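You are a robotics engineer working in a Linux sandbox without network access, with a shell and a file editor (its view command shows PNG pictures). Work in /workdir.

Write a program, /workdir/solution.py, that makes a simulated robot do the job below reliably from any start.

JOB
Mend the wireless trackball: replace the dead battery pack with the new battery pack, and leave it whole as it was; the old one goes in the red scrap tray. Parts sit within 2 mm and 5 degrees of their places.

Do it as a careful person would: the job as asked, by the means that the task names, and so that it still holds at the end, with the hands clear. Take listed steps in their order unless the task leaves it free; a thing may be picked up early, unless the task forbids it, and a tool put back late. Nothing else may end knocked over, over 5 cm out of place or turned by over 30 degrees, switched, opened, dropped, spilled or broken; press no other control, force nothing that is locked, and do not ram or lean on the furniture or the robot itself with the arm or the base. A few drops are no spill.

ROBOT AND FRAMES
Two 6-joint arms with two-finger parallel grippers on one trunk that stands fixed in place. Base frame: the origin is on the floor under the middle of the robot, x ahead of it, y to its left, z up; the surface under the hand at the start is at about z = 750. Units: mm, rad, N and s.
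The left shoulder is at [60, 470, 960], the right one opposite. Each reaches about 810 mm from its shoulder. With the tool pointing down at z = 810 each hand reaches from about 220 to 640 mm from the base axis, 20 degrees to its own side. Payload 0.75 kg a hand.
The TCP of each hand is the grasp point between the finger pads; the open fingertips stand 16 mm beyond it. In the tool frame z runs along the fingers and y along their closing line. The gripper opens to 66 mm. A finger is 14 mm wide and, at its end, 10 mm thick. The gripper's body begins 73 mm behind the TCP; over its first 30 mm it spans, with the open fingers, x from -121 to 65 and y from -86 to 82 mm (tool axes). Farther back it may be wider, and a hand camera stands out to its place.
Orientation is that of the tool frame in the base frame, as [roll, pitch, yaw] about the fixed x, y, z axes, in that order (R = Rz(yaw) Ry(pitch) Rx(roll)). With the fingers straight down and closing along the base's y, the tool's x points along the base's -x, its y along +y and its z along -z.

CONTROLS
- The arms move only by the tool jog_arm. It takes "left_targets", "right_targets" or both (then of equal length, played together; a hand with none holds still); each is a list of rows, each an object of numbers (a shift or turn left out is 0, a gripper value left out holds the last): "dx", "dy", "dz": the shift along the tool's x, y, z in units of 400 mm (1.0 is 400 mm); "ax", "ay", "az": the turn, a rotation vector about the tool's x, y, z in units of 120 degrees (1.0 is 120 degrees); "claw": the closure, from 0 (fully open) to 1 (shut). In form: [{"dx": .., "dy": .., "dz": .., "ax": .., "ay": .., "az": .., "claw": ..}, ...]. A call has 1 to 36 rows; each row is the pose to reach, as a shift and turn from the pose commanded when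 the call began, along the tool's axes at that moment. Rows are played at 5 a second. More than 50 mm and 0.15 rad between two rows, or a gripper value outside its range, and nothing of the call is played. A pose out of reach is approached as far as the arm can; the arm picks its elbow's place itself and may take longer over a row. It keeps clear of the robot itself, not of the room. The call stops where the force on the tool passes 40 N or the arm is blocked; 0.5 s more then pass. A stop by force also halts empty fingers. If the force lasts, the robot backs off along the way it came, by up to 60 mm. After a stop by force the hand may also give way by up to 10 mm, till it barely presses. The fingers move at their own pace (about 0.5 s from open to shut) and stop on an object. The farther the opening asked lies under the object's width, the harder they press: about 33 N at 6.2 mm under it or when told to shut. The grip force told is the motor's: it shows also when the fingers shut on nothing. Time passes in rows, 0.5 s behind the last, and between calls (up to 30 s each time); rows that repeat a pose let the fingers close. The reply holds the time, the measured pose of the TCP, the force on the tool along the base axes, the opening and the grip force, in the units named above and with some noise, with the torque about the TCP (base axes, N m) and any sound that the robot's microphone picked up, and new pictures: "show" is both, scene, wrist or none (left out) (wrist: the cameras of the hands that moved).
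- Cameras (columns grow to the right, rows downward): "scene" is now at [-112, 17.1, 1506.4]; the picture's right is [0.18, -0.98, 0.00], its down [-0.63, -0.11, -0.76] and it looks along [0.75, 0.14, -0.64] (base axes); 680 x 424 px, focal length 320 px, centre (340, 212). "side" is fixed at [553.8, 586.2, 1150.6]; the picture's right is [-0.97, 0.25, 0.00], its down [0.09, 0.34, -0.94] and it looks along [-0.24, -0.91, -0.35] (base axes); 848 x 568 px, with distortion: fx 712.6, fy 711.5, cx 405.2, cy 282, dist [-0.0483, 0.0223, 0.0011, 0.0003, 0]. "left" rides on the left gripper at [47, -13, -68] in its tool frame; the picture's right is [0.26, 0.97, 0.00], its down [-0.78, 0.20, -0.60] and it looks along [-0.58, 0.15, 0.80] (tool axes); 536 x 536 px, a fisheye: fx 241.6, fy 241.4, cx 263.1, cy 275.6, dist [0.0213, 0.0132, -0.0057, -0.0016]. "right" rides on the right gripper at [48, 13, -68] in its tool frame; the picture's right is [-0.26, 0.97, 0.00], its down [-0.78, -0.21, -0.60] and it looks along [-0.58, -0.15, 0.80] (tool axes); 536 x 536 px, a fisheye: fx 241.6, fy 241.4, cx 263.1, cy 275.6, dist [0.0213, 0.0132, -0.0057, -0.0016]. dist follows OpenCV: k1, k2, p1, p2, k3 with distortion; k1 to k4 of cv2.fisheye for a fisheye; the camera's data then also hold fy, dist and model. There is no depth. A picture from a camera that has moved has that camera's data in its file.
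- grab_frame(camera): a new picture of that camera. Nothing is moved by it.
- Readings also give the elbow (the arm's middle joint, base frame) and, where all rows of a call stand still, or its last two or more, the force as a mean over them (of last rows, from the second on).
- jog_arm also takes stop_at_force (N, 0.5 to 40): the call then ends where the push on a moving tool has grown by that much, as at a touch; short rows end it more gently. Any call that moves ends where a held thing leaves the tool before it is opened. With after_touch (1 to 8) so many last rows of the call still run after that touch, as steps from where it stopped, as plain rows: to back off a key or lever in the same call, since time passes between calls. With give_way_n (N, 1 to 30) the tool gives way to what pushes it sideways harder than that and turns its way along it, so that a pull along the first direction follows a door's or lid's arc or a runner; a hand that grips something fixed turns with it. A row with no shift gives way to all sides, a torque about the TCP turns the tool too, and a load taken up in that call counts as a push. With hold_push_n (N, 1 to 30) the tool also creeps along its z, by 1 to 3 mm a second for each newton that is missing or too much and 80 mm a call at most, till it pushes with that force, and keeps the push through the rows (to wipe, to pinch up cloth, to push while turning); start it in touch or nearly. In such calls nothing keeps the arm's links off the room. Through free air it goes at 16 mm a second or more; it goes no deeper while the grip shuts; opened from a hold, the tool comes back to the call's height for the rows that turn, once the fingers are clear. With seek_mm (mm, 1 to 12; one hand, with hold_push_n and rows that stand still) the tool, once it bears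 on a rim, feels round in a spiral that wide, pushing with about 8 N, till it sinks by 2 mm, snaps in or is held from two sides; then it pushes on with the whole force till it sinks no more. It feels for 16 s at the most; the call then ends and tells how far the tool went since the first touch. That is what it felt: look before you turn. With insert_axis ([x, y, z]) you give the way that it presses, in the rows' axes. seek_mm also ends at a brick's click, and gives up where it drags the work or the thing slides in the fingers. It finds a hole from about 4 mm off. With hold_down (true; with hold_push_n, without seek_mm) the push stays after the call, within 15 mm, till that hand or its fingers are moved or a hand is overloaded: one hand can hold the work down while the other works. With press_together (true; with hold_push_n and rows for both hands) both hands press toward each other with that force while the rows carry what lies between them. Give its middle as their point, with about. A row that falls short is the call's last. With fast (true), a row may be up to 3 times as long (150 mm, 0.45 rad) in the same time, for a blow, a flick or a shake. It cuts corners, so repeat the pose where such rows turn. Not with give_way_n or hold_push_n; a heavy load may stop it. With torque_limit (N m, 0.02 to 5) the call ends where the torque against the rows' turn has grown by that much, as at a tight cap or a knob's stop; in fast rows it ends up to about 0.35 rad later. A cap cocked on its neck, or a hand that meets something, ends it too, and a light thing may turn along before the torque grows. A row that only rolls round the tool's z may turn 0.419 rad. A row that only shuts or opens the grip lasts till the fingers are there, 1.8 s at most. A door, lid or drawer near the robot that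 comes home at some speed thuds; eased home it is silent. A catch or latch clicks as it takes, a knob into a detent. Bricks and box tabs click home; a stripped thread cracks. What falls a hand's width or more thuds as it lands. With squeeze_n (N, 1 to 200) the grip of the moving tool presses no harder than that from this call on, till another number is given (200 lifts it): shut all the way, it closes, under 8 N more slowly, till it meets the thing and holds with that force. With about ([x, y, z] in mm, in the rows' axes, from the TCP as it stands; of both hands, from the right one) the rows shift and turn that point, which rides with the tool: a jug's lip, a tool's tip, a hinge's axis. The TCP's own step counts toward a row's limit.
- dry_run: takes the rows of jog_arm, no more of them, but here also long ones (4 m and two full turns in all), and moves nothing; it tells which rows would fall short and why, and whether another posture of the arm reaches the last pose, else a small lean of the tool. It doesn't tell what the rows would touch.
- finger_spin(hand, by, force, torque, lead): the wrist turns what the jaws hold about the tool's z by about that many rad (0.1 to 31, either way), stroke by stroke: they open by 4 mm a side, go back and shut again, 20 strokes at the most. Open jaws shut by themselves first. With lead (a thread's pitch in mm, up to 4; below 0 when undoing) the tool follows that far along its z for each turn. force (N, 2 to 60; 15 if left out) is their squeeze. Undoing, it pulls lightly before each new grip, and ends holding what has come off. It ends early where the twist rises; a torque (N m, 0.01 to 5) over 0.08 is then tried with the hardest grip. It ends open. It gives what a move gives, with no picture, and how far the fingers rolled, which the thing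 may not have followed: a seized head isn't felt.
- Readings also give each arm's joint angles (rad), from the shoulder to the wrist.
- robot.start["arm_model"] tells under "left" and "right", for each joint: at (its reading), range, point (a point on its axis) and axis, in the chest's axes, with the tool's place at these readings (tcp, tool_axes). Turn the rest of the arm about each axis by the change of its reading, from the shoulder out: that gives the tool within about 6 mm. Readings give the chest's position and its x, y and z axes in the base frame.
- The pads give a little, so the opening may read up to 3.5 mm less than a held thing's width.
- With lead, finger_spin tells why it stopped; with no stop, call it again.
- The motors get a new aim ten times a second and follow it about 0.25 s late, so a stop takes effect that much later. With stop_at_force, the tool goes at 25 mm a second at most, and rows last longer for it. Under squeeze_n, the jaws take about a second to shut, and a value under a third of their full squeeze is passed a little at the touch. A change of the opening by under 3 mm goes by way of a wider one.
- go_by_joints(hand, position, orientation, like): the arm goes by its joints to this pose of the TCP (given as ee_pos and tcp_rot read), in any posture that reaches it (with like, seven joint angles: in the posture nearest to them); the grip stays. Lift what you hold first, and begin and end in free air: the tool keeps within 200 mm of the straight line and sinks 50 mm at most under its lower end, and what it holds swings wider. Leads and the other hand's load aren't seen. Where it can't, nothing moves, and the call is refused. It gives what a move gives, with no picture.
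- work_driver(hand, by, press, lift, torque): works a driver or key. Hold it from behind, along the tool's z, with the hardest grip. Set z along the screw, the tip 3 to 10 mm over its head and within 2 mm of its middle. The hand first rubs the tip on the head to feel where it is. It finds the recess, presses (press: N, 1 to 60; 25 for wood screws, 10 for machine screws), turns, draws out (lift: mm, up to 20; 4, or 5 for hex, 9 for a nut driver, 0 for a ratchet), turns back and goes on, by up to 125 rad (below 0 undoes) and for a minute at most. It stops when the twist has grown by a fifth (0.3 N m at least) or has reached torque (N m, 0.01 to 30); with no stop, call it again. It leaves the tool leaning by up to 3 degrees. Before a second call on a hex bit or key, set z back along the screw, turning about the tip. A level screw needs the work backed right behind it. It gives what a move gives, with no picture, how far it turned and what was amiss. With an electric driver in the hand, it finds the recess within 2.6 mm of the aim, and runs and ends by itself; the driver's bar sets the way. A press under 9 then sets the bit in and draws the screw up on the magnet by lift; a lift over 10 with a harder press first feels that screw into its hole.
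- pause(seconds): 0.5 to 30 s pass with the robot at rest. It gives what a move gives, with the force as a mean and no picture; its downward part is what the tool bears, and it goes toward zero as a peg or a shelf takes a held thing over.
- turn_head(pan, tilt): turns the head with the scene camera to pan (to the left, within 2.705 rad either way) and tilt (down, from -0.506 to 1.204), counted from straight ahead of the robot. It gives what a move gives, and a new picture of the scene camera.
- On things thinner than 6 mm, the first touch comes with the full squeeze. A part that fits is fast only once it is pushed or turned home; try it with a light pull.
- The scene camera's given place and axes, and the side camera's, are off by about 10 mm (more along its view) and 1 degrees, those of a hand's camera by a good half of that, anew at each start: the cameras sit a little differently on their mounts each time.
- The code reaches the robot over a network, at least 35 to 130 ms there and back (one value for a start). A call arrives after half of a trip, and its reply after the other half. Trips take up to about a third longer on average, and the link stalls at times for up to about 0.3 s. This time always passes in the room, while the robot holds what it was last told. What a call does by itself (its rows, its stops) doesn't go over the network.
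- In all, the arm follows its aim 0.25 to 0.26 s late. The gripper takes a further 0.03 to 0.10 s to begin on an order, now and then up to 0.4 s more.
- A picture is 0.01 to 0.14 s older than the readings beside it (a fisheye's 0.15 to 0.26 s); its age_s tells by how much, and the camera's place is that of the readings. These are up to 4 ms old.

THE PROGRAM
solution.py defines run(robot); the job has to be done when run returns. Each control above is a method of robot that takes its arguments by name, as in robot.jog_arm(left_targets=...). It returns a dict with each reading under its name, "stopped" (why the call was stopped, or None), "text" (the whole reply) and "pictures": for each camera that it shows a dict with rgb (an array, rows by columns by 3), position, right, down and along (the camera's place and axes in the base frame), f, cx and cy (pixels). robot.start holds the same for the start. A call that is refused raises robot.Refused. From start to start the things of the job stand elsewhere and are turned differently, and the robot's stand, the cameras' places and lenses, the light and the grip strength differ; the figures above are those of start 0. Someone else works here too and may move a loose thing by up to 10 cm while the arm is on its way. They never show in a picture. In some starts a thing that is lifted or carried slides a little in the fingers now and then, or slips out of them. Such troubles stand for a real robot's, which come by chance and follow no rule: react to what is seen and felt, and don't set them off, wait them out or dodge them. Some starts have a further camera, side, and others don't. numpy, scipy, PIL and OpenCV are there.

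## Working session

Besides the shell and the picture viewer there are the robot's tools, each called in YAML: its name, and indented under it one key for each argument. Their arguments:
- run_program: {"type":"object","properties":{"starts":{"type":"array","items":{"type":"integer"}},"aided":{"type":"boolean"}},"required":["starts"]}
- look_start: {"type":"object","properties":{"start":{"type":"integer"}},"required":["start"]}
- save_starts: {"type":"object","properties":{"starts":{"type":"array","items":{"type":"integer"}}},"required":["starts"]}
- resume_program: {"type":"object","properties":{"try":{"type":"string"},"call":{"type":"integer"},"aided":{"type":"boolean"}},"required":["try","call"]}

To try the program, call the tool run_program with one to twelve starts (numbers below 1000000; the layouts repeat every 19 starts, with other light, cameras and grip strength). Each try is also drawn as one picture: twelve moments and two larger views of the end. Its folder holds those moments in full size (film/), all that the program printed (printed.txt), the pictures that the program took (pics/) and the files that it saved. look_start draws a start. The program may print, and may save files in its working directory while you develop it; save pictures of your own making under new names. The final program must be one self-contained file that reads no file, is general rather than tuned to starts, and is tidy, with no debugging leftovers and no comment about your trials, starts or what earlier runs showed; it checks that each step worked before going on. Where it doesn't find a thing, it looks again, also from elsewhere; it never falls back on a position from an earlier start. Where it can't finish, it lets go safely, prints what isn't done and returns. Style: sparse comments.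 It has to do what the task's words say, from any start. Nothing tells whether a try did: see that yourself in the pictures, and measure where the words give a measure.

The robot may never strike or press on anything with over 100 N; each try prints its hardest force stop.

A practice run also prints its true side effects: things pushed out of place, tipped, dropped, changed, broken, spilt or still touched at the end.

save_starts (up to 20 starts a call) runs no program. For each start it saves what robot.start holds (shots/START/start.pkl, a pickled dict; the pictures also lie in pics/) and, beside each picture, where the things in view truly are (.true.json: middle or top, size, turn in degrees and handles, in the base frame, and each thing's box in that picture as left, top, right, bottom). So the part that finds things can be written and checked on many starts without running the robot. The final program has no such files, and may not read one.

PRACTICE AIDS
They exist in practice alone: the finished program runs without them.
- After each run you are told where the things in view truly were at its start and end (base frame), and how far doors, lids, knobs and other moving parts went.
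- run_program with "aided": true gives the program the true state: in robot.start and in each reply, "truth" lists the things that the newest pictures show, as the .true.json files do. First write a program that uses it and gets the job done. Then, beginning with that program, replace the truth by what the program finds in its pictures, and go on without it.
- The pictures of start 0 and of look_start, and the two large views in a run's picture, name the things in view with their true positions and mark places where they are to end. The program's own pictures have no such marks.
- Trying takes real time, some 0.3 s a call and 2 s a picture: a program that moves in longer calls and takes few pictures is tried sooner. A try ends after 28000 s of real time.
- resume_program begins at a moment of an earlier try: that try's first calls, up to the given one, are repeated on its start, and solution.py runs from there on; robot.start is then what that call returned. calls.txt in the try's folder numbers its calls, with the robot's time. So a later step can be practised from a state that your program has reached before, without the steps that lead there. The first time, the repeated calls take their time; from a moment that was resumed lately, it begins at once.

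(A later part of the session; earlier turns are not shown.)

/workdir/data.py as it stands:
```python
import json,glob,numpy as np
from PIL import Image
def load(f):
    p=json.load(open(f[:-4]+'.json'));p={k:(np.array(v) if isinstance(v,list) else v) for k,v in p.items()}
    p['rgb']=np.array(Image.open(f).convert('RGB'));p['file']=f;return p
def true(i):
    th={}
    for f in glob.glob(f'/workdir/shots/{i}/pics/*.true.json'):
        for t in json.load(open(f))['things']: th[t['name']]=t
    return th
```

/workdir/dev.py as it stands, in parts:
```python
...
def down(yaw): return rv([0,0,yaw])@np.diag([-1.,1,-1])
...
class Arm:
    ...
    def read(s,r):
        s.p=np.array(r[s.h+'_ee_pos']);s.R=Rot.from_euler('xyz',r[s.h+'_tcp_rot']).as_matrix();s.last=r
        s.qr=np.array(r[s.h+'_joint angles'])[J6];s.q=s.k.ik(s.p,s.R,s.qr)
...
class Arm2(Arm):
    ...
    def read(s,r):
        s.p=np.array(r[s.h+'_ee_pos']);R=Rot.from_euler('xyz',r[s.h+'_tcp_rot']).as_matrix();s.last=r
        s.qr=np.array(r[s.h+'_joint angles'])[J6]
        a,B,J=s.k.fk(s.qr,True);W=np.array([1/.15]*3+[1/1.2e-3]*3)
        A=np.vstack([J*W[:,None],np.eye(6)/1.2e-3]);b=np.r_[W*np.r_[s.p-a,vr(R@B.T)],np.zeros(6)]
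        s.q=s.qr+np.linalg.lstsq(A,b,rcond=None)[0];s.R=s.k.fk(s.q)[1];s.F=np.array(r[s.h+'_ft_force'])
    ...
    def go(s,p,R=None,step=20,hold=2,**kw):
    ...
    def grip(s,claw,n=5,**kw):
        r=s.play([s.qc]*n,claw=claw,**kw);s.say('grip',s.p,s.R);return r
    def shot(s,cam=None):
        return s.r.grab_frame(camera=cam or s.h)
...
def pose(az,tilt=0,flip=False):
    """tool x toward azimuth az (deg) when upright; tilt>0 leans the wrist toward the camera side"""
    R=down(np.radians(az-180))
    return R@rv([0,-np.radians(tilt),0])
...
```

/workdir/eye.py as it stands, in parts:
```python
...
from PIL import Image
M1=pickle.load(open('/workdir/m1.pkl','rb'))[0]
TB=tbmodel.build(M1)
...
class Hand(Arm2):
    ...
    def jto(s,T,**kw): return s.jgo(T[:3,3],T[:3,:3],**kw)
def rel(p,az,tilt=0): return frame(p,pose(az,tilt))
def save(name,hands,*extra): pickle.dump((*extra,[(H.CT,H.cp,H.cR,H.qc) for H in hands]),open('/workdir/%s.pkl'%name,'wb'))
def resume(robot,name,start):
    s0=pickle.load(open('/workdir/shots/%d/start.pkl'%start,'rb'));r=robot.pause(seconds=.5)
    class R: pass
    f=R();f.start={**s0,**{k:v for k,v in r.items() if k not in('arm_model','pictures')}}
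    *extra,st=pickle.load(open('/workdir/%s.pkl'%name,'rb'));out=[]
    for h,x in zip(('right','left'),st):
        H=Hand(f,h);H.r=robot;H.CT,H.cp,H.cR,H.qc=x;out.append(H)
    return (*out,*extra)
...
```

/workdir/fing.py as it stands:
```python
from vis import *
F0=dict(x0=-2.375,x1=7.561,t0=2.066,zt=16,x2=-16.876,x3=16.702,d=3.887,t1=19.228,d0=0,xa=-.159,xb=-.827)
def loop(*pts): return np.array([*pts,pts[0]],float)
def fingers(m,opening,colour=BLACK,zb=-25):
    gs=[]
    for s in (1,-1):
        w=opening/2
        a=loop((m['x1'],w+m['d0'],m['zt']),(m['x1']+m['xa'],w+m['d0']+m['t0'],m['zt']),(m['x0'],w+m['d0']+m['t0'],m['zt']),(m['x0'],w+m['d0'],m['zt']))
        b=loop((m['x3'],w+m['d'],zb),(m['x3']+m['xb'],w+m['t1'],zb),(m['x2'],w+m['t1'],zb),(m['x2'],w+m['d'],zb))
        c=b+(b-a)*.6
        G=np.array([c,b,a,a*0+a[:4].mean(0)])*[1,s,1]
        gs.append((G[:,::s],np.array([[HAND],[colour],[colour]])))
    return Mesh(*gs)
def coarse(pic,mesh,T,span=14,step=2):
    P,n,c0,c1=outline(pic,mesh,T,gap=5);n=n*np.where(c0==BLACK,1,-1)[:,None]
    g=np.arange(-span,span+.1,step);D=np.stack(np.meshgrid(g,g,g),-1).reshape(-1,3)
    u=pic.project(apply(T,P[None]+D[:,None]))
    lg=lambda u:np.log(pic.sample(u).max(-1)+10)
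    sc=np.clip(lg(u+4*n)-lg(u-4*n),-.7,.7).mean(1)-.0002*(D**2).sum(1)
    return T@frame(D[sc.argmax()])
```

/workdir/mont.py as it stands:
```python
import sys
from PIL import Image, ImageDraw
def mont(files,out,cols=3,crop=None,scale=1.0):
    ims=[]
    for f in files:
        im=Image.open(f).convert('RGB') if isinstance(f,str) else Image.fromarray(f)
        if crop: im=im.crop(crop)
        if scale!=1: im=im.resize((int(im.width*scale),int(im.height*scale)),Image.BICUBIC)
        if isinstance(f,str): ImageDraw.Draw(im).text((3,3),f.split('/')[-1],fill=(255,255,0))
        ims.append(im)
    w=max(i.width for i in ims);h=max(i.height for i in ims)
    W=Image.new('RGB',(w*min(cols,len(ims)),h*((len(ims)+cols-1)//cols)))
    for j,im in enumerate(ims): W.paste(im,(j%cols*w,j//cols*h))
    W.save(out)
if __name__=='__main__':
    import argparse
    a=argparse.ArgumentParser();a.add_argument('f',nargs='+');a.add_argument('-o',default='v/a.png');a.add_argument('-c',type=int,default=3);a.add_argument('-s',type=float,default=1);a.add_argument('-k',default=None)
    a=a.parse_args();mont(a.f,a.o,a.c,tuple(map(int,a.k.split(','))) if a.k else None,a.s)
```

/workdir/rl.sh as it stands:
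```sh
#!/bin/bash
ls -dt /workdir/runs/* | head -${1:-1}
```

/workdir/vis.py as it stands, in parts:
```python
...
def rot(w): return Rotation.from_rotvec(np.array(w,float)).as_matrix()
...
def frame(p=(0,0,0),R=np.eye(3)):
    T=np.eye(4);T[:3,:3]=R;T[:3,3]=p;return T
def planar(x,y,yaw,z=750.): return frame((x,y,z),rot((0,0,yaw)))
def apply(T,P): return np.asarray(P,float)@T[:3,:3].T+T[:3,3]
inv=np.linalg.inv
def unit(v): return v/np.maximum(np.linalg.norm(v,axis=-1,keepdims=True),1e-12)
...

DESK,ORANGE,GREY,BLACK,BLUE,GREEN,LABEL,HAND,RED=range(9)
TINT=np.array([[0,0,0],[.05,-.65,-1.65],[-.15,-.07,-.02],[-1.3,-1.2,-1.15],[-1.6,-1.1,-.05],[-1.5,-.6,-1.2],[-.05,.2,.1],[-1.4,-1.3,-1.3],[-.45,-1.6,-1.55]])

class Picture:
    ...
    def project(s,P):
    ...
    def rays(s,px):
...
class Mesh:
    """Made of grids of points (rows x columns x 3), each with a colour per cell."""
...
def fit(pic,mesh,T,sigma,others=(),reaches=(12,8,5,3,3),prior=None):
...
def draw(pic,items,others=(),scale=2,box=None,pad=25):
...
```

View /workdir/v/a.png

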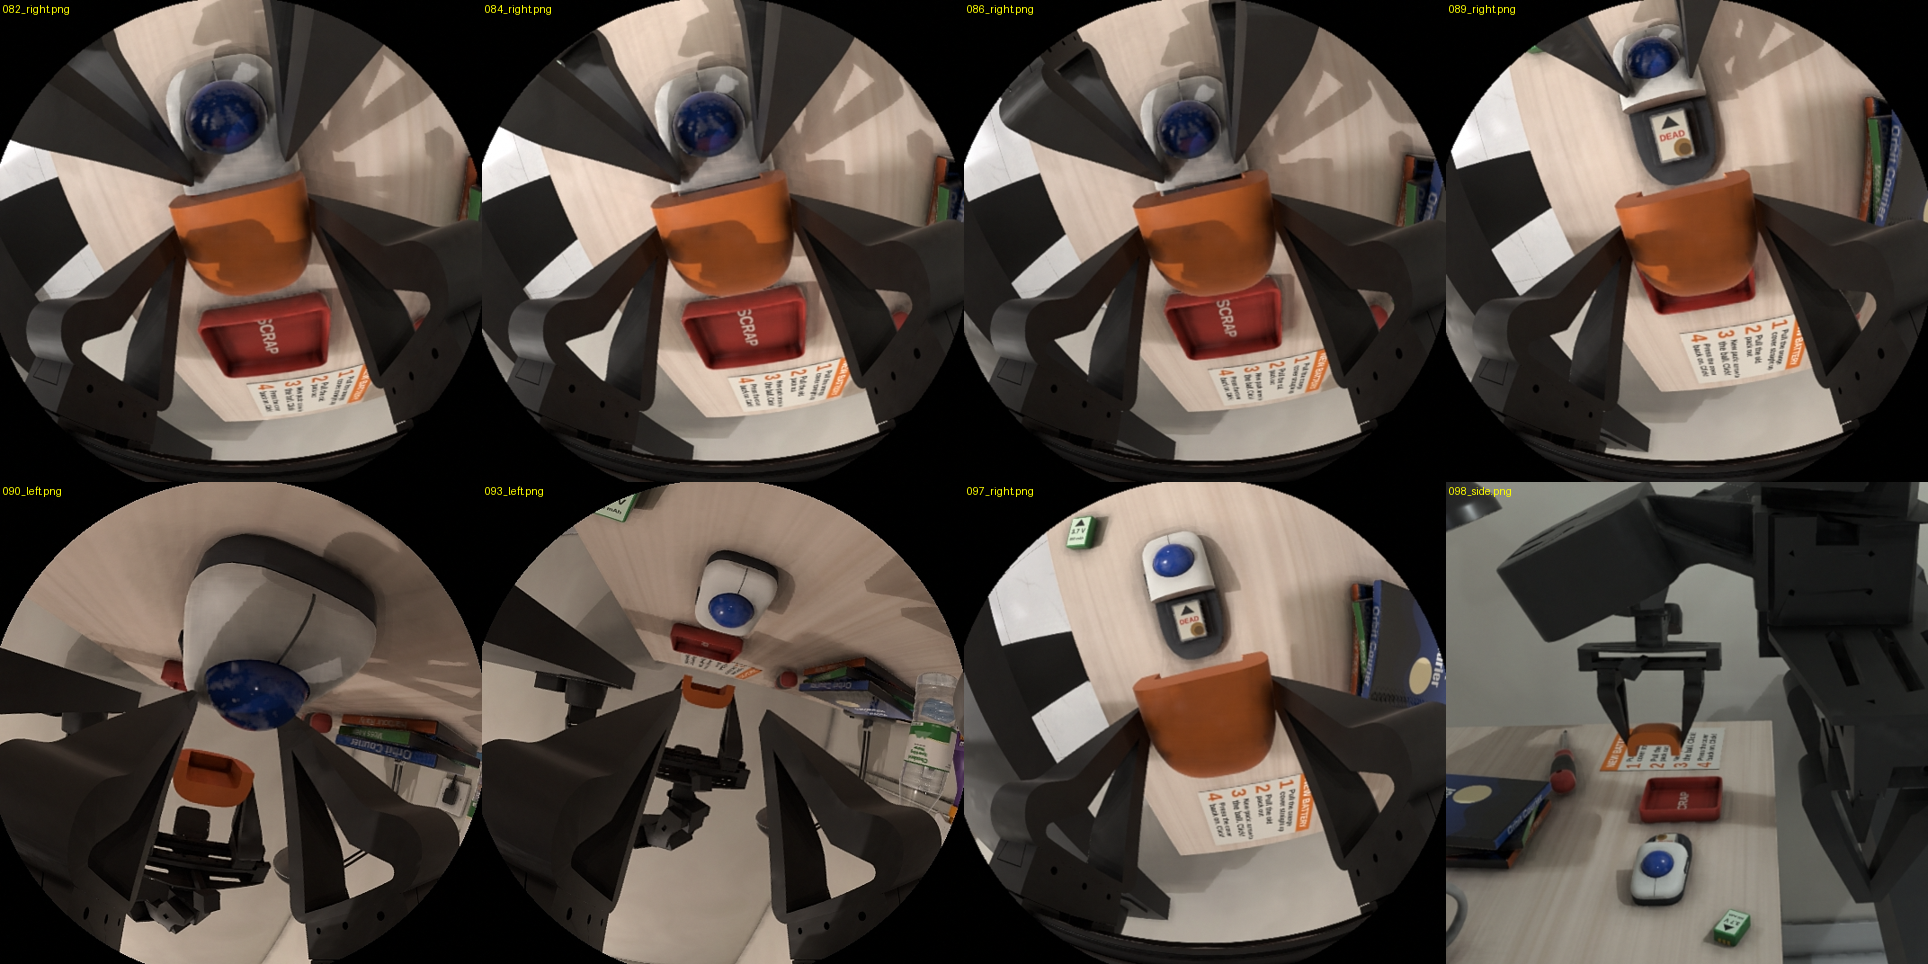

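```bash
cd /workdir; cat > solution.py <<'E'
import sys; sys.path.insert(0,'/workdir')
from eye import *
def run(robot):
    A,B,W,WB=resume(robot,'state3',2)
    B.grip(0,n=2)
    A.jgo(np.array([420,-40,960]),pose(90,-55))
    B.jgo(np.array([410,70,890]),pose(90,55));B.shot();A.shot()
    B.jgo(np.array([410,50,900]),pose(90,70));B.shot()
    B.jgo(np.array([360,50,900]),pose(120,70));B.shot()
    B.go([300,300,1000],step=40)
    B.jgo(np.array([250,400,1050]),down(0))
    A.jgo(np.array([490,-80,830]),pose(88,-10));A.shot()
    A.go([490,-80,769],step=10);A.shot();A.grip(0);A.go([490,-80,830]);A.shot()
    W=planar(394,-10,0)
    for az,tilt,p in [(90,0,(0,-24,70)),(90,-25,(0,-20,60)),(135,20,(0,-24,60)),(180,30,(0,-24,55)),(225,30,(0,-24,55)),(270,30,(0,-24,55)),(270,0,(0,-24,55)),(315,20,(0,-24,60)),(270,50,(0,-24,55))]:
        if A.jto(W@rel(p,az,tilt)) is not None: A.shot()
    save('state4',(A,B),W,WB)
E
```

```text
(no output)
```

resume_program:
  try: "012_start2"
  call: 79

```text
start 2: the program ran to its end; ended at 214 s after 54 calls; force stops 0; side effects: none; picture: runs/013_start2/film.png
truly, at the start (base frame, mm): wireless trackball middle [401.0, 5.0, 772.0], turned -91.0 degrees; new battery pack middle [318.0, 109.0, 757.0], turned -27.0 degrees; palm cover middle [370.0, 6.0, 775.0], turned -91.0 degrees; red scrap tray top [390.0, -135.0, 754.0], turned -90.0 degrees; scrap tray middle [390.0, -135.0, 760.0], turned -90.0 degrees; instruction card middle [432.0, -303.0, 751.0], turned -91.0 degrees; lid middle [670.0, 45.0, 960.0], turned -90.0 degrees; cross screwdriver middle [575.0, -265.0, 765.0], turned -76.0 degrees; game case middle [650.0, -86.0, 785.0], turned -101.0 degrees; game case middle [650.0,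 -83.0, 771.0], turned -84.0 degrees; water bottle middle [670.0, 45.0, 856.0], turned -90.0 degrees; game case middle [650.0, -80.0, 757.0], turned -95.0 degrees; mug middle [610.0, 145.0, 797.0], turned -150.0 degrees
truly, at the end (base frame, mm): wireless trackball middle [398.0, 3.0, 772.0], turned 0.0 degrees; new battery pack middle [318.0, 109.0, 757.0], turned -27.0 degrees; palm cover middle [484.0, -73.0, 764.0], turned 2.0 degrees; dead battery pack middle [398.0, -21.0, 765.0], turned 0.0 degrees; red scrap tray top [390.0, -135.0, 754.0], turned -90.0 degrees; scrap tray middle [390.0, -135.0, 760.0], turned -90.0 degrees; game case middle [650.0, -86.0, 785.0], turned -101.0 degrees; game case middle [650.0, -83.0, 771.0], turned -84.0 degrees; game case middle [650.0, -80.0, 757.0], turned -95.0 degrees; instruction card middle [432.0, -303.0, 751.0], turned -91.0 degrees; cross screwdriver middle [575.0, -265.0, 765.0], turned -76.0 degrees; mug middle [610.0, 145.0, 797.0], turned -150.0 degrees; water bottle middle [670.0, 45.0, 856.0], turned -90.0 degrees; lid middle [670.0, 45.0, 960.0], turned -90.0 degrees; sponge middle [568.0, 275.0, 766.0]; top pedestal drawer middle [593.0, -80.0, 503.0], slid to 0.0 (shut 0.0, open 455.0)
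truly, parts that move: top pedestal drawer slides from 0 (shut) to 455 (open) mm: 0 at the start, 0 to 0 on the way, 0 at the end; red game controller right stick turns from -22 (shut) to 22 (open) degrees: 0 at the start, 0 to 0 on the way, 0 at the end; print button slides from 0 (shut) to 2 (open) mm: -0 at the start, -0 to -0 on the way, -0 at the end
```

```bash
cd /workdir; d=$(sh rl.sh); echo $d; cut -c1-150 $d/log_right.txt; cut -c1-150 $d/log_left.txt; tail -n 1 $d/calls.txt; python3 mont.py $(ls $d/pics/*.png | tail -16) -c 4 -k 0,0,536,536 -s 0.9 -o v/a.png
```

```text
/workdir/runs/013_start2
121.4 go r p [419.9 -40.  961.6] err [-0.1  0.   1.6] [ 0.2 -0.1 -0.1] F [0.6 0.6 3.3] open 56.3 24.1  
162.5 go r p [490.3 -79.3 829.8] err [ 0.3  0.7 -0.2] [-0.1  0.1  0. ] F [-1.8 -2.5  2. ] open 56.3 23.6  
165.1 go r p [490.4 -78.1 774. ] err [0.4 1.9 5. ] [ 0.3 -0.1  0.1] F [0.6 0.3 6.7] open 56.3 24.1  
167.1 grip r p [489.4 -78.3 770.7] err [0. 0. 0.] [0. 0. 0.] F [ 0.7 -0.2  7.1] open 65.8 0.1  
168.9 go r p [491.1 -78.3 833. ] err [1.1 1.7 3. ] [ 0.5 -0.1 -0.1] F [ 0.4  0.3 -4.2] open 65.9 0.1  
172.3 go r p [394.9 -35.4 820.1] err [ 0.9 -1.4  0.1] [-0.3 -0.1  0.1] F [-4.8 -6.3  0.4] open 65.9 0.1  
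176.2 go r p [394.8 -29.6 812.5] err [0.8 0.4 2.5] [ 0.2 -0.   0.2] F [ 5.7  6.1 -3.1] open 65.9 0.0  
181.4 go r p [394.1 -35.6 808.4] err [ 0.1 -1.6 -1.6] [-0.7  0.2 -0. ] F [-5.3 -9.1  1.3] open 65.9 0.1  
185.9 go r p [393.9 -34.3 805.4] err [-0.1 -0.3  0.4] [-0.  -0.   0.1] F [-2.  -1.5  2.3] open 65.9 0.0  
191.7 go r p [394.9 -34.3 806.8] err [ 0.9 -0.3  1.8] [ 0.1 -0.  -0.1] F [1.2 0.  2.8] open 65.9 0.1  
198.6 go r p [395.1 -33.5 806.3] err [1.1 0.5 1.3] [-0.1 -0.2  0.2] F [ 0.2 -0.2  1.6] open 65.9 0.1  
202.7 go r p [393.2 -32.9 805.4] err [-0.8  1.1  0.4] [0.  0.  0.3] F [ 7.4 11.2 -2.8] open 65.9 0.1  
208.2 go r p [394.9 -32.4 812.6] err [0.9 1.6 2.6] [ 0.1 -0.2 -0.1] F [ 6.1  7.3 -3.6] open 65.9 0.0  
213.7 go r p [394.2 -33.7 807. ] err [0.2 0.3 2. ] [ 0.2 -0.1 -0.1] F [1.8 1.  2.5] open 65.9 0.1  
116.5 grip l p [ 248.3  403.  1057.4] err [0. 0. 0.] [0. 0. 0.] F [ 0.5 -0.9 -4.4] open 65.8 0.1  
130.4 go l p [408.6  70.1 890.7] err [-1.4  0.1  0.7] [-0.2 -0.  -0. ] F [ 1.3 -1.   2.5] open 65.8 0.1  
134.1 go l p [410.5  48.9 903.8] err [ 0.5 -1.1  3.8] [-0.  -0.3 -0.4] F [-5.9  3.4  3.1] open 65.8 0.0  
144.3 go l p [359.3  50.  901.9] err [-0.7  0.   1.9] [-0.1 -0.1 -0.2] F [ 1.2 -0.1  2.9] open 65.8 0.0  
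147.1 go l p [ 297.7  299.  1007.1] err [-2.3 -1.   7.1] [-0.7 -1.3 -0.1] F [ 6.1 -1.7 -1.5] open 65.8 0.1  
157.4 go l p [ 247.5  401.3 1057.5] err [-2.5  1.3  7.5] [-1.2 -1.6 -0. ] F [ 1.1 -1.7 -2.7] open 65.8 0.0  
133 213.8 s grab_frame
```

View /workdir/v/a.png

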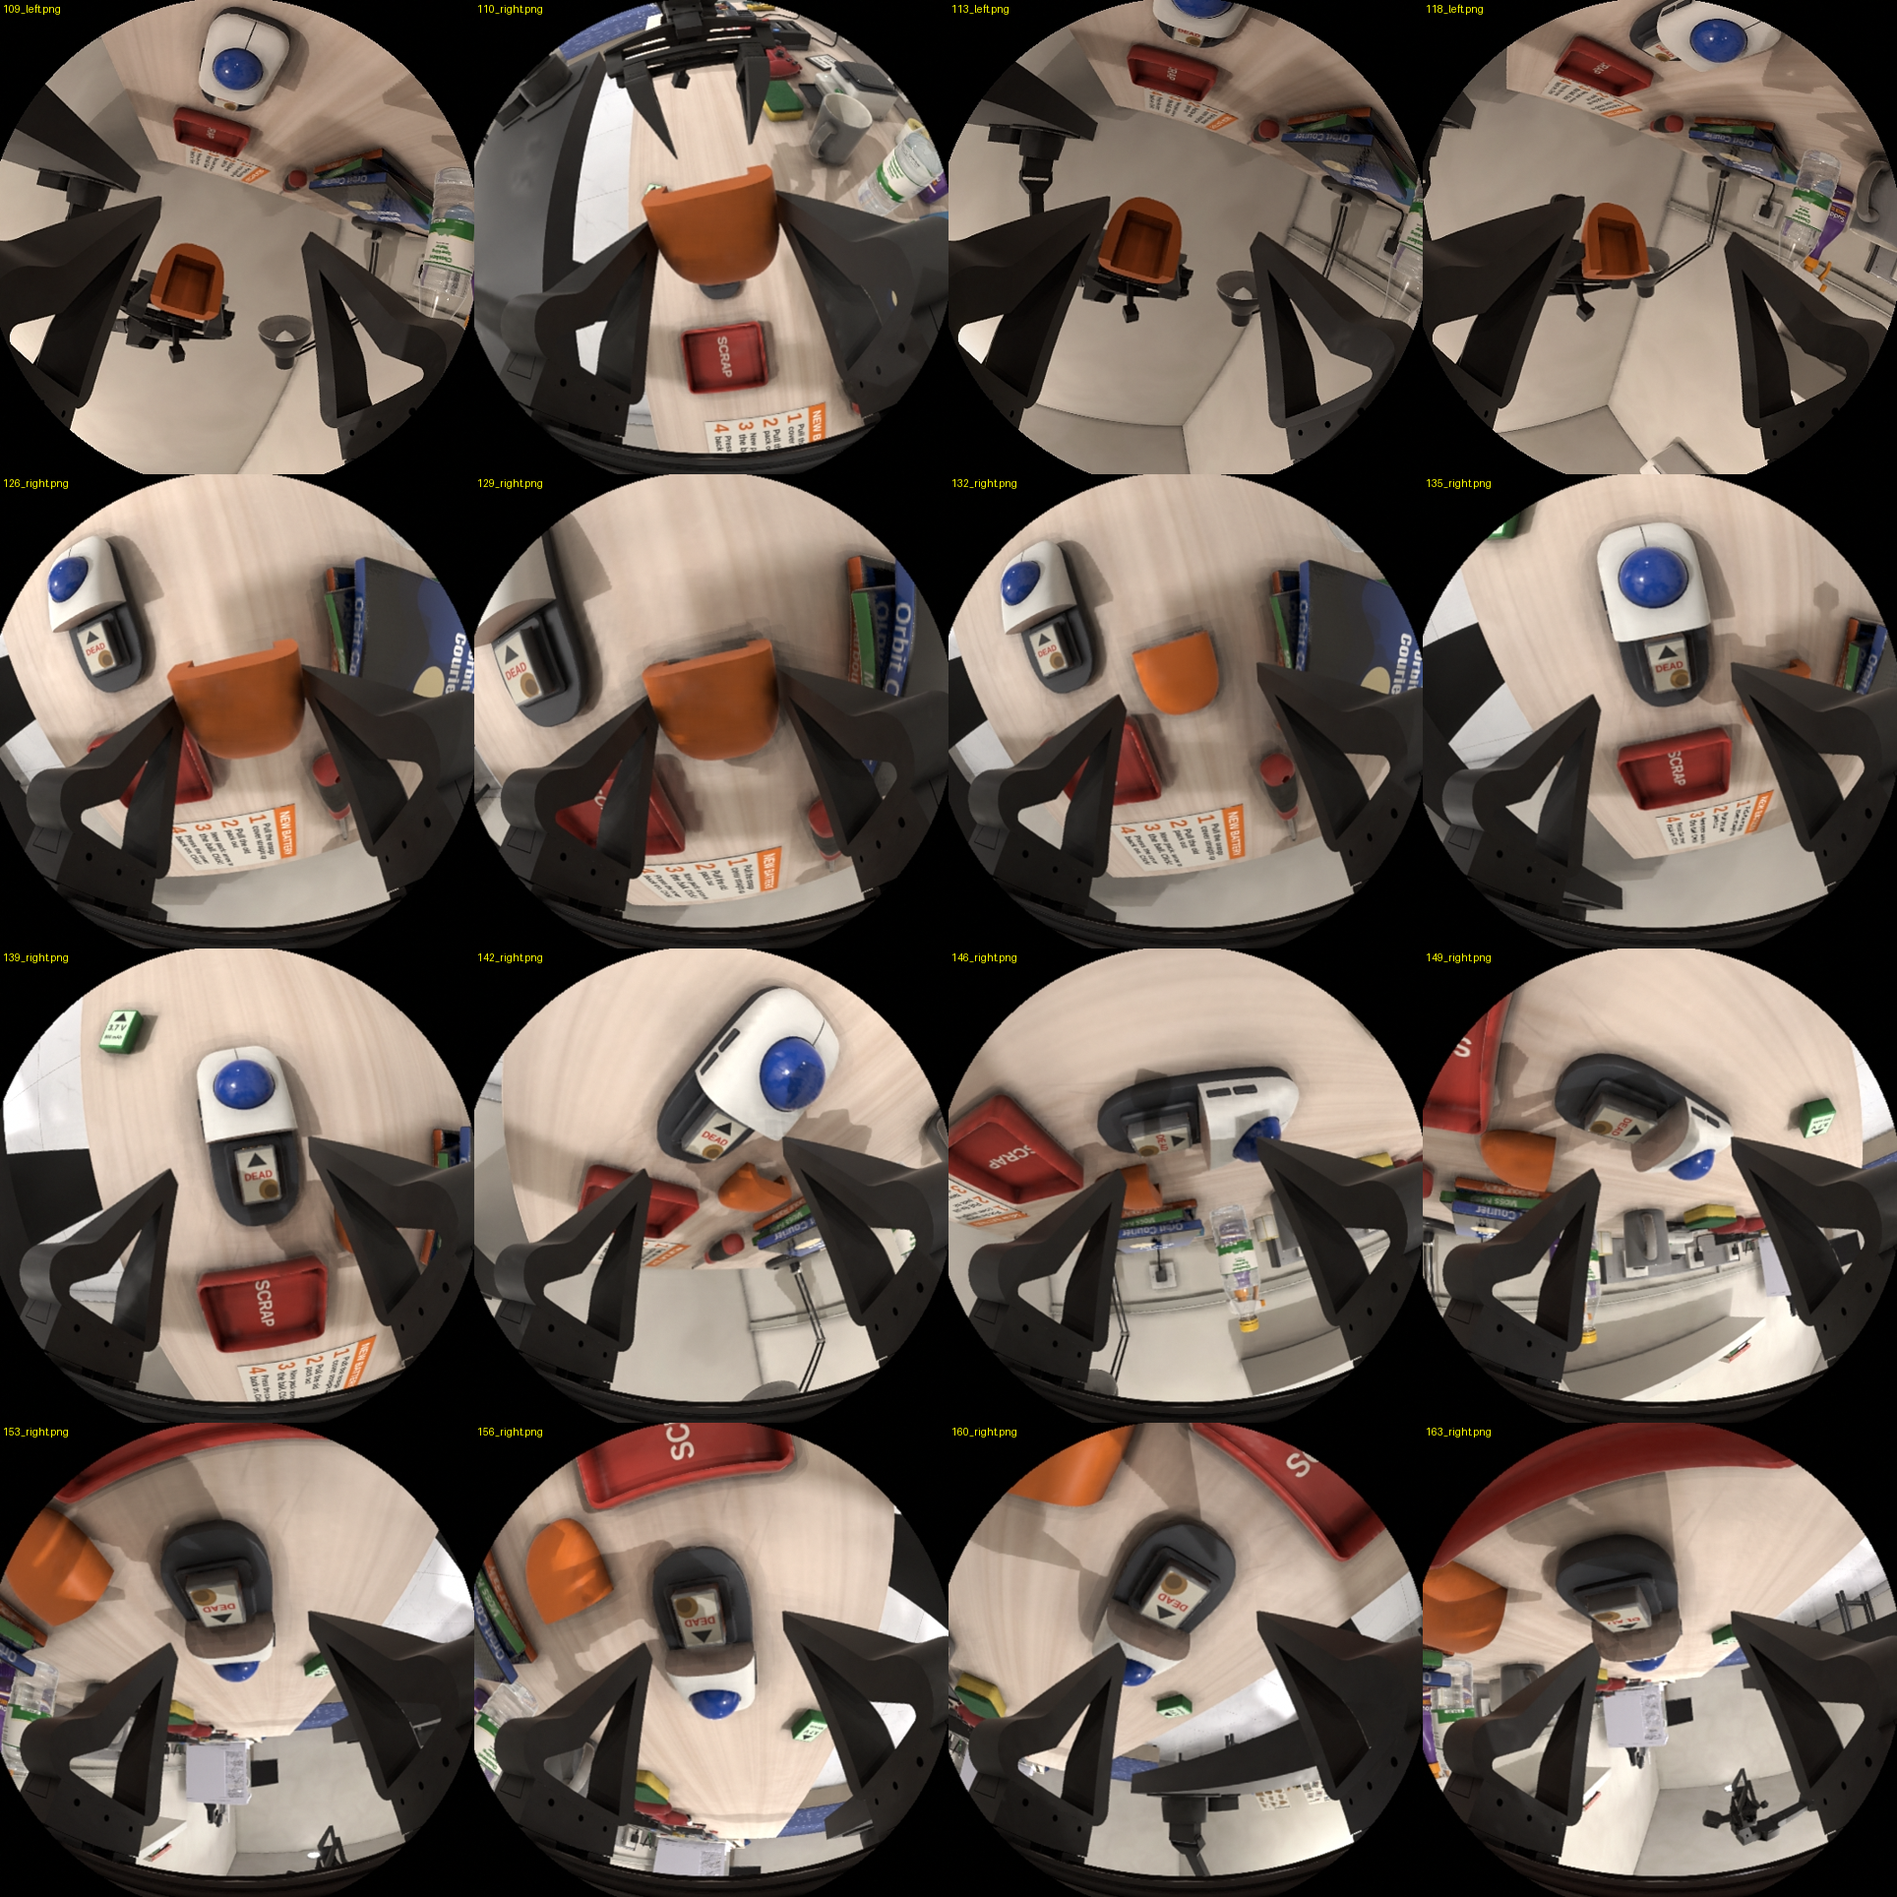

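```bash
cd /workdir; cat > zoom.py <<'E'
import sys,numpy as np,cv2
from PIL import Image
from mont import mont
def zoom(f,cx,cy,h,g=.5,S=480):
    im=np.array(Image.open(f).convert('RGB'));k=S/(2*h)
    im=cv2.warpAffine(im,np.array([[k,0,-k*(cx-h)],[0,k,-k*(cy-h)]]),(S,S),flags=cv2.INTER_CUBIC)
    return np.clip(255*(im/255.)**g*(1.25 if g<.7 else 1),0,255).astype(np.uint8)
E
python3 - <<'E'
from zoom import *
d='runs/013_start2/pics/'
mont([zoom(d+'113_left.png',220,275,65,.7),zoom(d+'118_left.png',217,272,60,.7),zoom(d+'146_right.png',230,185,75),zoom(d+'149_right.png',215,185,75),zoom(d+'153_right.png',245,185,80),zoom(d+'156_right.png',255,205,70),zoom(d+'160_right.png',255,185,80),zoom(d+'163_right.png',220,195,80)],'v/a.png',4)
E
```

```text
(no output)
```

View /workdir/v/a.png

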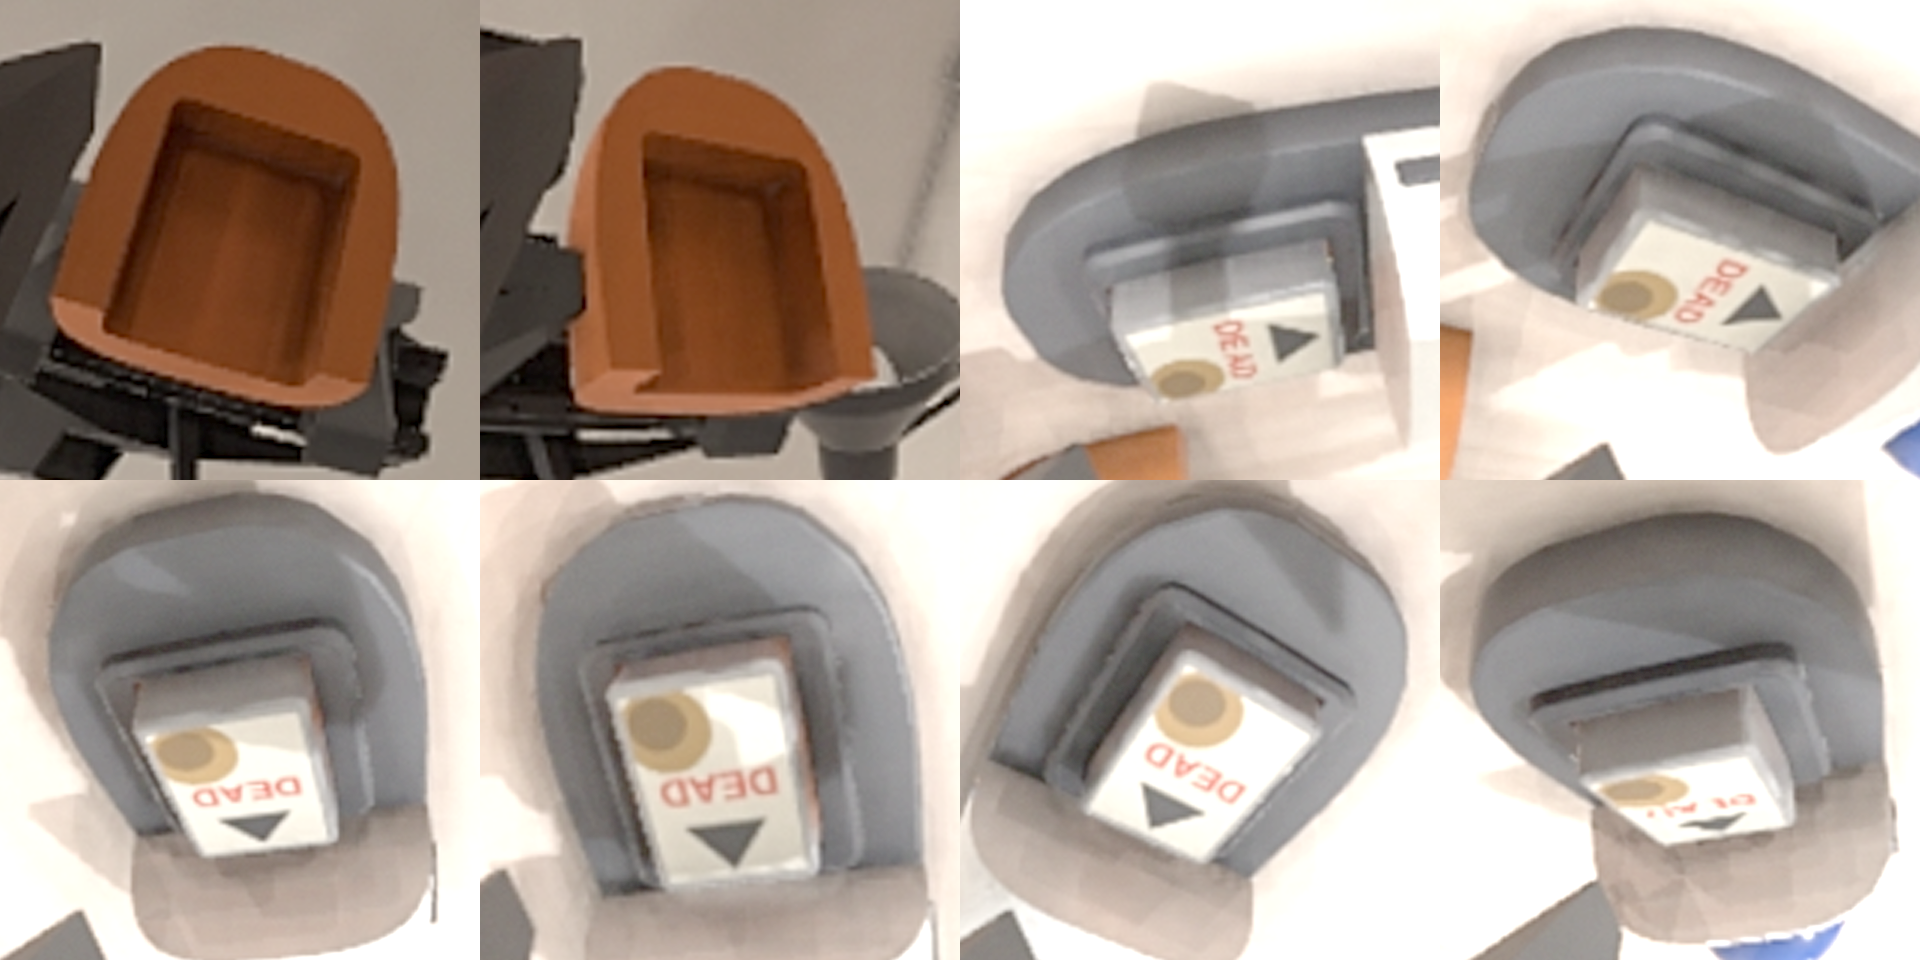

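```bash
cd /workdir; python3 - <<'E'
from zoom import *
d='runs/013_start2/pics/'
mont([zoom(d+'135_right.png',282,215,40,.8),zoom(d+'139_right.png',292,255,45,.8),zoom(d+'156_right.png',250,215,42,.8),zoom(d+'139_right.png',135,95,32,1),zoom('runs/007_start2/pics/035_right.png',120,128,32,1),zoom('runs/008_start2/pics/000_side.png',318,495,28,1),zoom(d+'110_right.png',265,250,85,1),zoom(d+'142_right.png',315,270,50,1)],'v/a.png',4)
E
cat runs/013_start2/pics/135_right.json; ls runs/013_start2/pics/ | tail -30 | tr '\n' ' '
```

```text
{"position": [406.5, 11.5, 886.8], "right": [0.9674, -0.2531, 0.004], "down": [-0.2047, -0.7729, 0.6006], "along": [-0.1489, -0.5819, -0.7996], "f": 241.6, "cx": 263.1, "cy": 275.6, "fy": 241.4, "dist": [0.0213, 0.0132, -0.0057, -0.0016], "model": "fisheye", "age_s": 0.195}110_right.json 110_right.png 113_left.json 113_left.png 118_left.json 118_left.png 126_right.json 126_right.png 129_right.json 129_right.png 132_right.json 132_right.png 135_right.json 135_right.png 139_right.json 139_right.png 142_right.json 142_right.png 146_right.json 146_right.png 149_right.json 149_right.png 153_right.json 153_right.png 156_right.json 156_right.png 160_right.json 160_right.png 163_right.json 163_right.png 
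```

View /workdir/v/a.png

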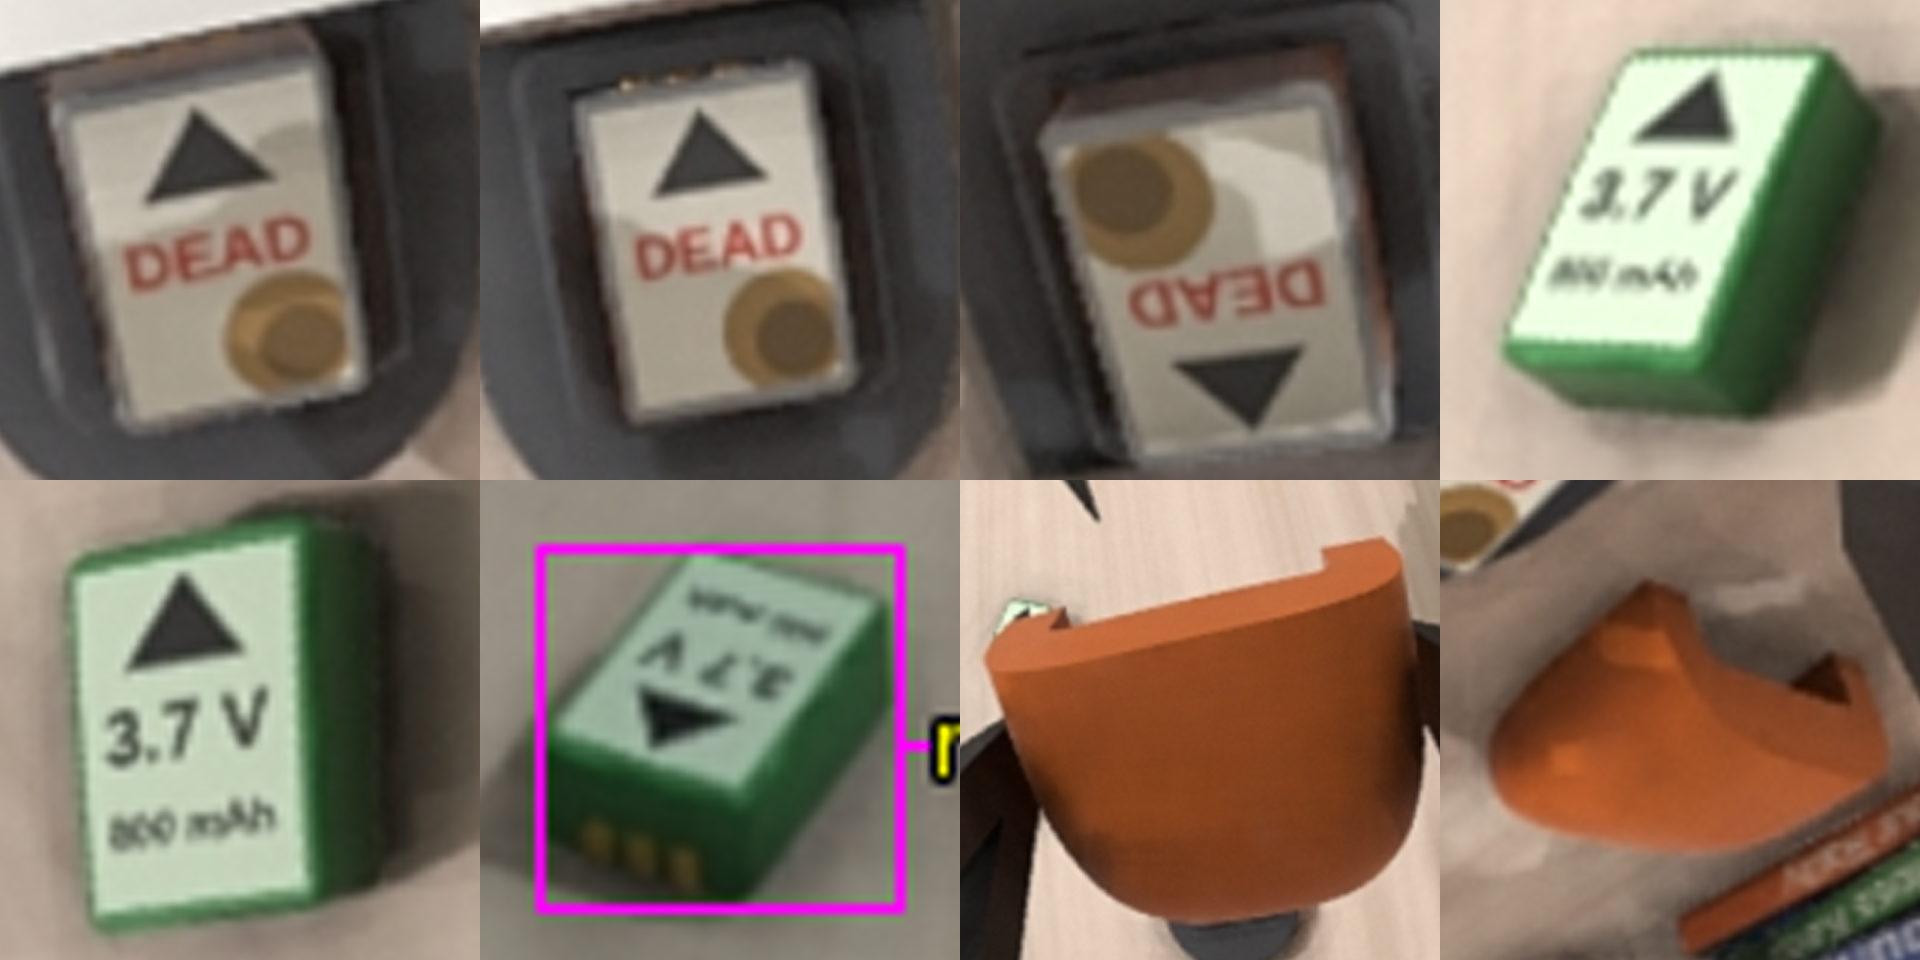

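```bash
cd /workdir; cat > parts.py <<'E'
from vis import *
from scipy.interpolate import CubicSpline
import pickle
def foot(m,th,rho=1.):
    c,s=np.cos(th),np.sin(th);n=np.where(s>0,m['nf'],m['nr'])
    k=rho/(abs(c)**n+abs(s)**n)**(1/n);v=k*s
    return k*c*m['a']*(1+np.polyval([m['t4'],m['t3'],m['t2'],m['t1'],0],v)),v*np.where(s>0,m['bf'],m['br'])
def dome(m,th,M=10):
    ph=np.linspace(0,np.pi/2,M)[:,None];th=th[None]
    s=np.sin(th);p=m['p']+np.where(s>0,m['pf'],m['pr'])*s*s;q=m['q']+np.where(s>0,m['qf'],m['qr'])*s*s
    a,b=np.cos(ph),np.sin(ph);k=np.ones(np.broadcast(th,ph).shape)
    for _ in range(12): k=k/((k*abs(a))**p+(k*b)**q)**(2/(p+q))
    x,y=foot(m,th,k*a);h=CubicSpline(np.linspace(-61,61,7),[m['h%d'%i] for i in range(7)])(y)
    return np.stack([x,y,m['z0']+h*k*b],-1)
def oblong(a,b,z,r=0.,y=0.):
    t=np.radians(np.repeat([0,90,180,270,0],3)+np.tile([0,45,90],5))[:13];s=np.repeat([[1,1],[-1,1],[-1,-1],[1,-1],[1,1]],3,0)[:13]
    return np.c_[s*[a-r,b-r]+r*np.c_[np.cos(t),np.sin(t)]+[0,y],np.full(13,z)]
def cap(ring): return np.array([ring,ring*0+ring[:-1].mean(0)])
def body(m):
    x,y=foot(m,np.linspace(0,2*np.pi,49));n=unit(np.c_[np.gradient(y),-np.gradient(x)]);n[[0,-1]]=1,0
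    ring=lambda z,d=0:np.c_[x-n[:,0]*d,y-n[:,1]*d,0*x+z]
    slab=np.array([ring(0,m['ch']),ring(m['zc']),ring(m['z0']),ring(m['z0'])*[0,0,1]])
    shell=dome(m,np.linspace(0,np.pi,25));shell[...,1]+=m['ys']*(1-shell[...,1]/61);shell[0,:,2]+=.01
    arch=np.vstack([shell[:,0],shell[-2::-1,-1]])
    A=np.linspace(0,2*np.pi,29);low=m['r0']+m['r1']*np.sin(A)+m['r2']*np.cos(2*A);e=low+(np.pi/2-low)*np.linspace(0,1,8)[:,None]
    ball=[0,m['yb'],m['zb']]+m['rb']*np.stack([np.cos(e)*np.cos(A),np.cos(e)*np.sin(A),np.sin(e)],-1)
    rim=np.array([oblong(16.5,21.5,z,2,-24)for z in (10,m['zr'])]+[oblong(12.3,17.3,m['z0']+.1,1,-24)])
    return [(slab,BLACK),(shell,GREY),(np.array([arch,arch*0+[0,m['ys'],m['z0']]]),GREY),(ball,BLUE),(rim,BLACK)]
def cover(m):
    D=dome(m,np.linspace(np.pi,2*np.pi,25));D[...,1]-=m['yc']*(1+D[...,1]/61);D[0,:,2]+=.01
    arch=np.vstack([D[:,0],D[-2::-1,-1]]);lim=lambda P:np.clip(P,[-m['cw'],-46,0],[m['cw'],0,m['cz']])
    hole=lim(arch);back=hole*[1,0,1]+[0,-46,0]
    return [(D,ORANGE),(np.array([arch,hole,back,back*[0,1,0]+[0,0,m['z0']]]),ORANGE),(np.array([lim(D[0]),D[0]]),ORANGE)]
def pack(m,colour=GREEN,label=LABEL):
    a,b,h,r=m['pa'],m['pb'],m['ph'],m['pr_'];rings=[oblong(a-r*d,b-r*d,z,r*(1.01-d)) for d,z in ((1,0),(.3,.3*r),(0,r),(0,h-r),(.3,h-.3*r),(1,h))]
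    arrow=np.array([[m['aw'],m['a0'],h+.1],[0,m['a1'],h+.1],[-m['aw'],m['a0'],h+.1],[m['aw'],m['a0'],h+.1]])
    return [(np.array([cap(rings[0])[1],*rings,cap(rings[-1])[1]]),colour),(cap(oblong(m['la'],m['lb'],h+.05)),label),(cap(arrow),BLACK)]
def moved(grids,T): return [(apply(T,G),c) for G,c in grids]
def opened(m): return Mesh(*body(m),*moved(pack(m,SLATE,STAINED),frame((m['sx'],m['sy'],m['sz']))))
def closed(m): return Mesh(*body(m),*cover(m))
M0={**pickle.load(open('/workdir/m1.pkl','rb'))[0],**dict(ys=.3,yc=.3,zr=13,cw=16.5,cz=25,pa=12,pb=17,ph=14,pr_=1.5,la=10.5,lb=15.5,aw=6,a0=5,a1=14,sx=0,sy=-24,sz=8)}
E
python3 - <<'E'
s=open('/workdir/vis.py').read()
s=s.replace("DESK,ORANGE,GREY,BLACK,BLUE,GREEN,LABEL,HAND,RED=range(9)","DESK,ORANGE,GREY,BLACK,BLUE,GREEN,LABEL,HAND,RED,SLATE,STAINED=range(11)")
s=s.replace("[-.45,-1.6,-1.55]])","[-.45,-1.6,-1.55],[-.8,-.72,-.68],[-.2,-.15,-.2]])")
open('/workdir/vis.py','w').write(s)
E
cat > fit4.py <<'E'
from parts import *
from ba import bundle
from data import *
from mont import mont
import fing,time
CT=dict(zip(('right','left'),[x[0] for x in pickle.load(open('state4.pkl','rb'))[-1]]))
d='runs/013_start2/pics/'
views=[];occ=[];kind=[]
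def centre(pic,T,P,mask):
    n,lab,st,cen=cv2.connectedComponentsWithStats(mask.astype(np.uint8));u=pic.project(apply(T,P))
    k=max(range(1,n),key=lambda k:min(st[k,4],1500)/(20+np.linalg.norm(cen[k]-u))**2)
    a=unit(apply(T,P));b=unit(pic.rays(np.argwhere(lab==k)[:,::-1]).mean(0));return frame(R=rot(np.cross(a,b)))@T
mesh=opened(M0);ims=[]
for n in (126,132,135,139,142,146,149,153,156,160,163):
    pic=Picture(load(d+'%d_right.png'%n));lg=np.log(pic.img+6)
    cam=pic.T.copy();cam[:3,:3]=rot([.015,-.09,0])@cam[:3,:3]
    T=inv(cam)@planar(398+12,-10,0);T=centre(pic,T,[0,28,37],(lg[...,2]-lg[...,0]>.7)&(pic.img[...,2]>40))
    o=[(fing.fingers(fing.F0,56.3 if n==126 else 66,HAND),CT['right'])];t0=time.time()
    T,q,H,rms=fit(pic,mesh,T,[30,30,15,.06,.06,.2],o,reaches=(20,14,10,8,5,5,3));print(n,round(q,2),round(rms,2),round(time.time()-t0,1))
    views.append([pic,T,T,[5,5,5,.05,.05,.05]]);occ.append(o)
pickle.dump((views,occ),open('views_open.pkl','wb'))
mont([draw(v[0],[(mesh,v[1])],o,scale=2.2,pad=10) for v,o in zip(views,occ)],'v/a.png',4)
E
python3 fit4.py
```

```text
126 0.66 0.49 0.3
132 0.68 0.5 0.3
135 0.58 0.5 0.4
139 0.59 0.49 0.4
142 0.72 0.38 0.4
146 0.8 0.44 0.3
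149 0.74 0.41 0.3
153 0.63 0.49 0.3
156 0.65 0.48 0.3
160 0.51 0.5 0.3
163 0.63 0.43 0.3
```

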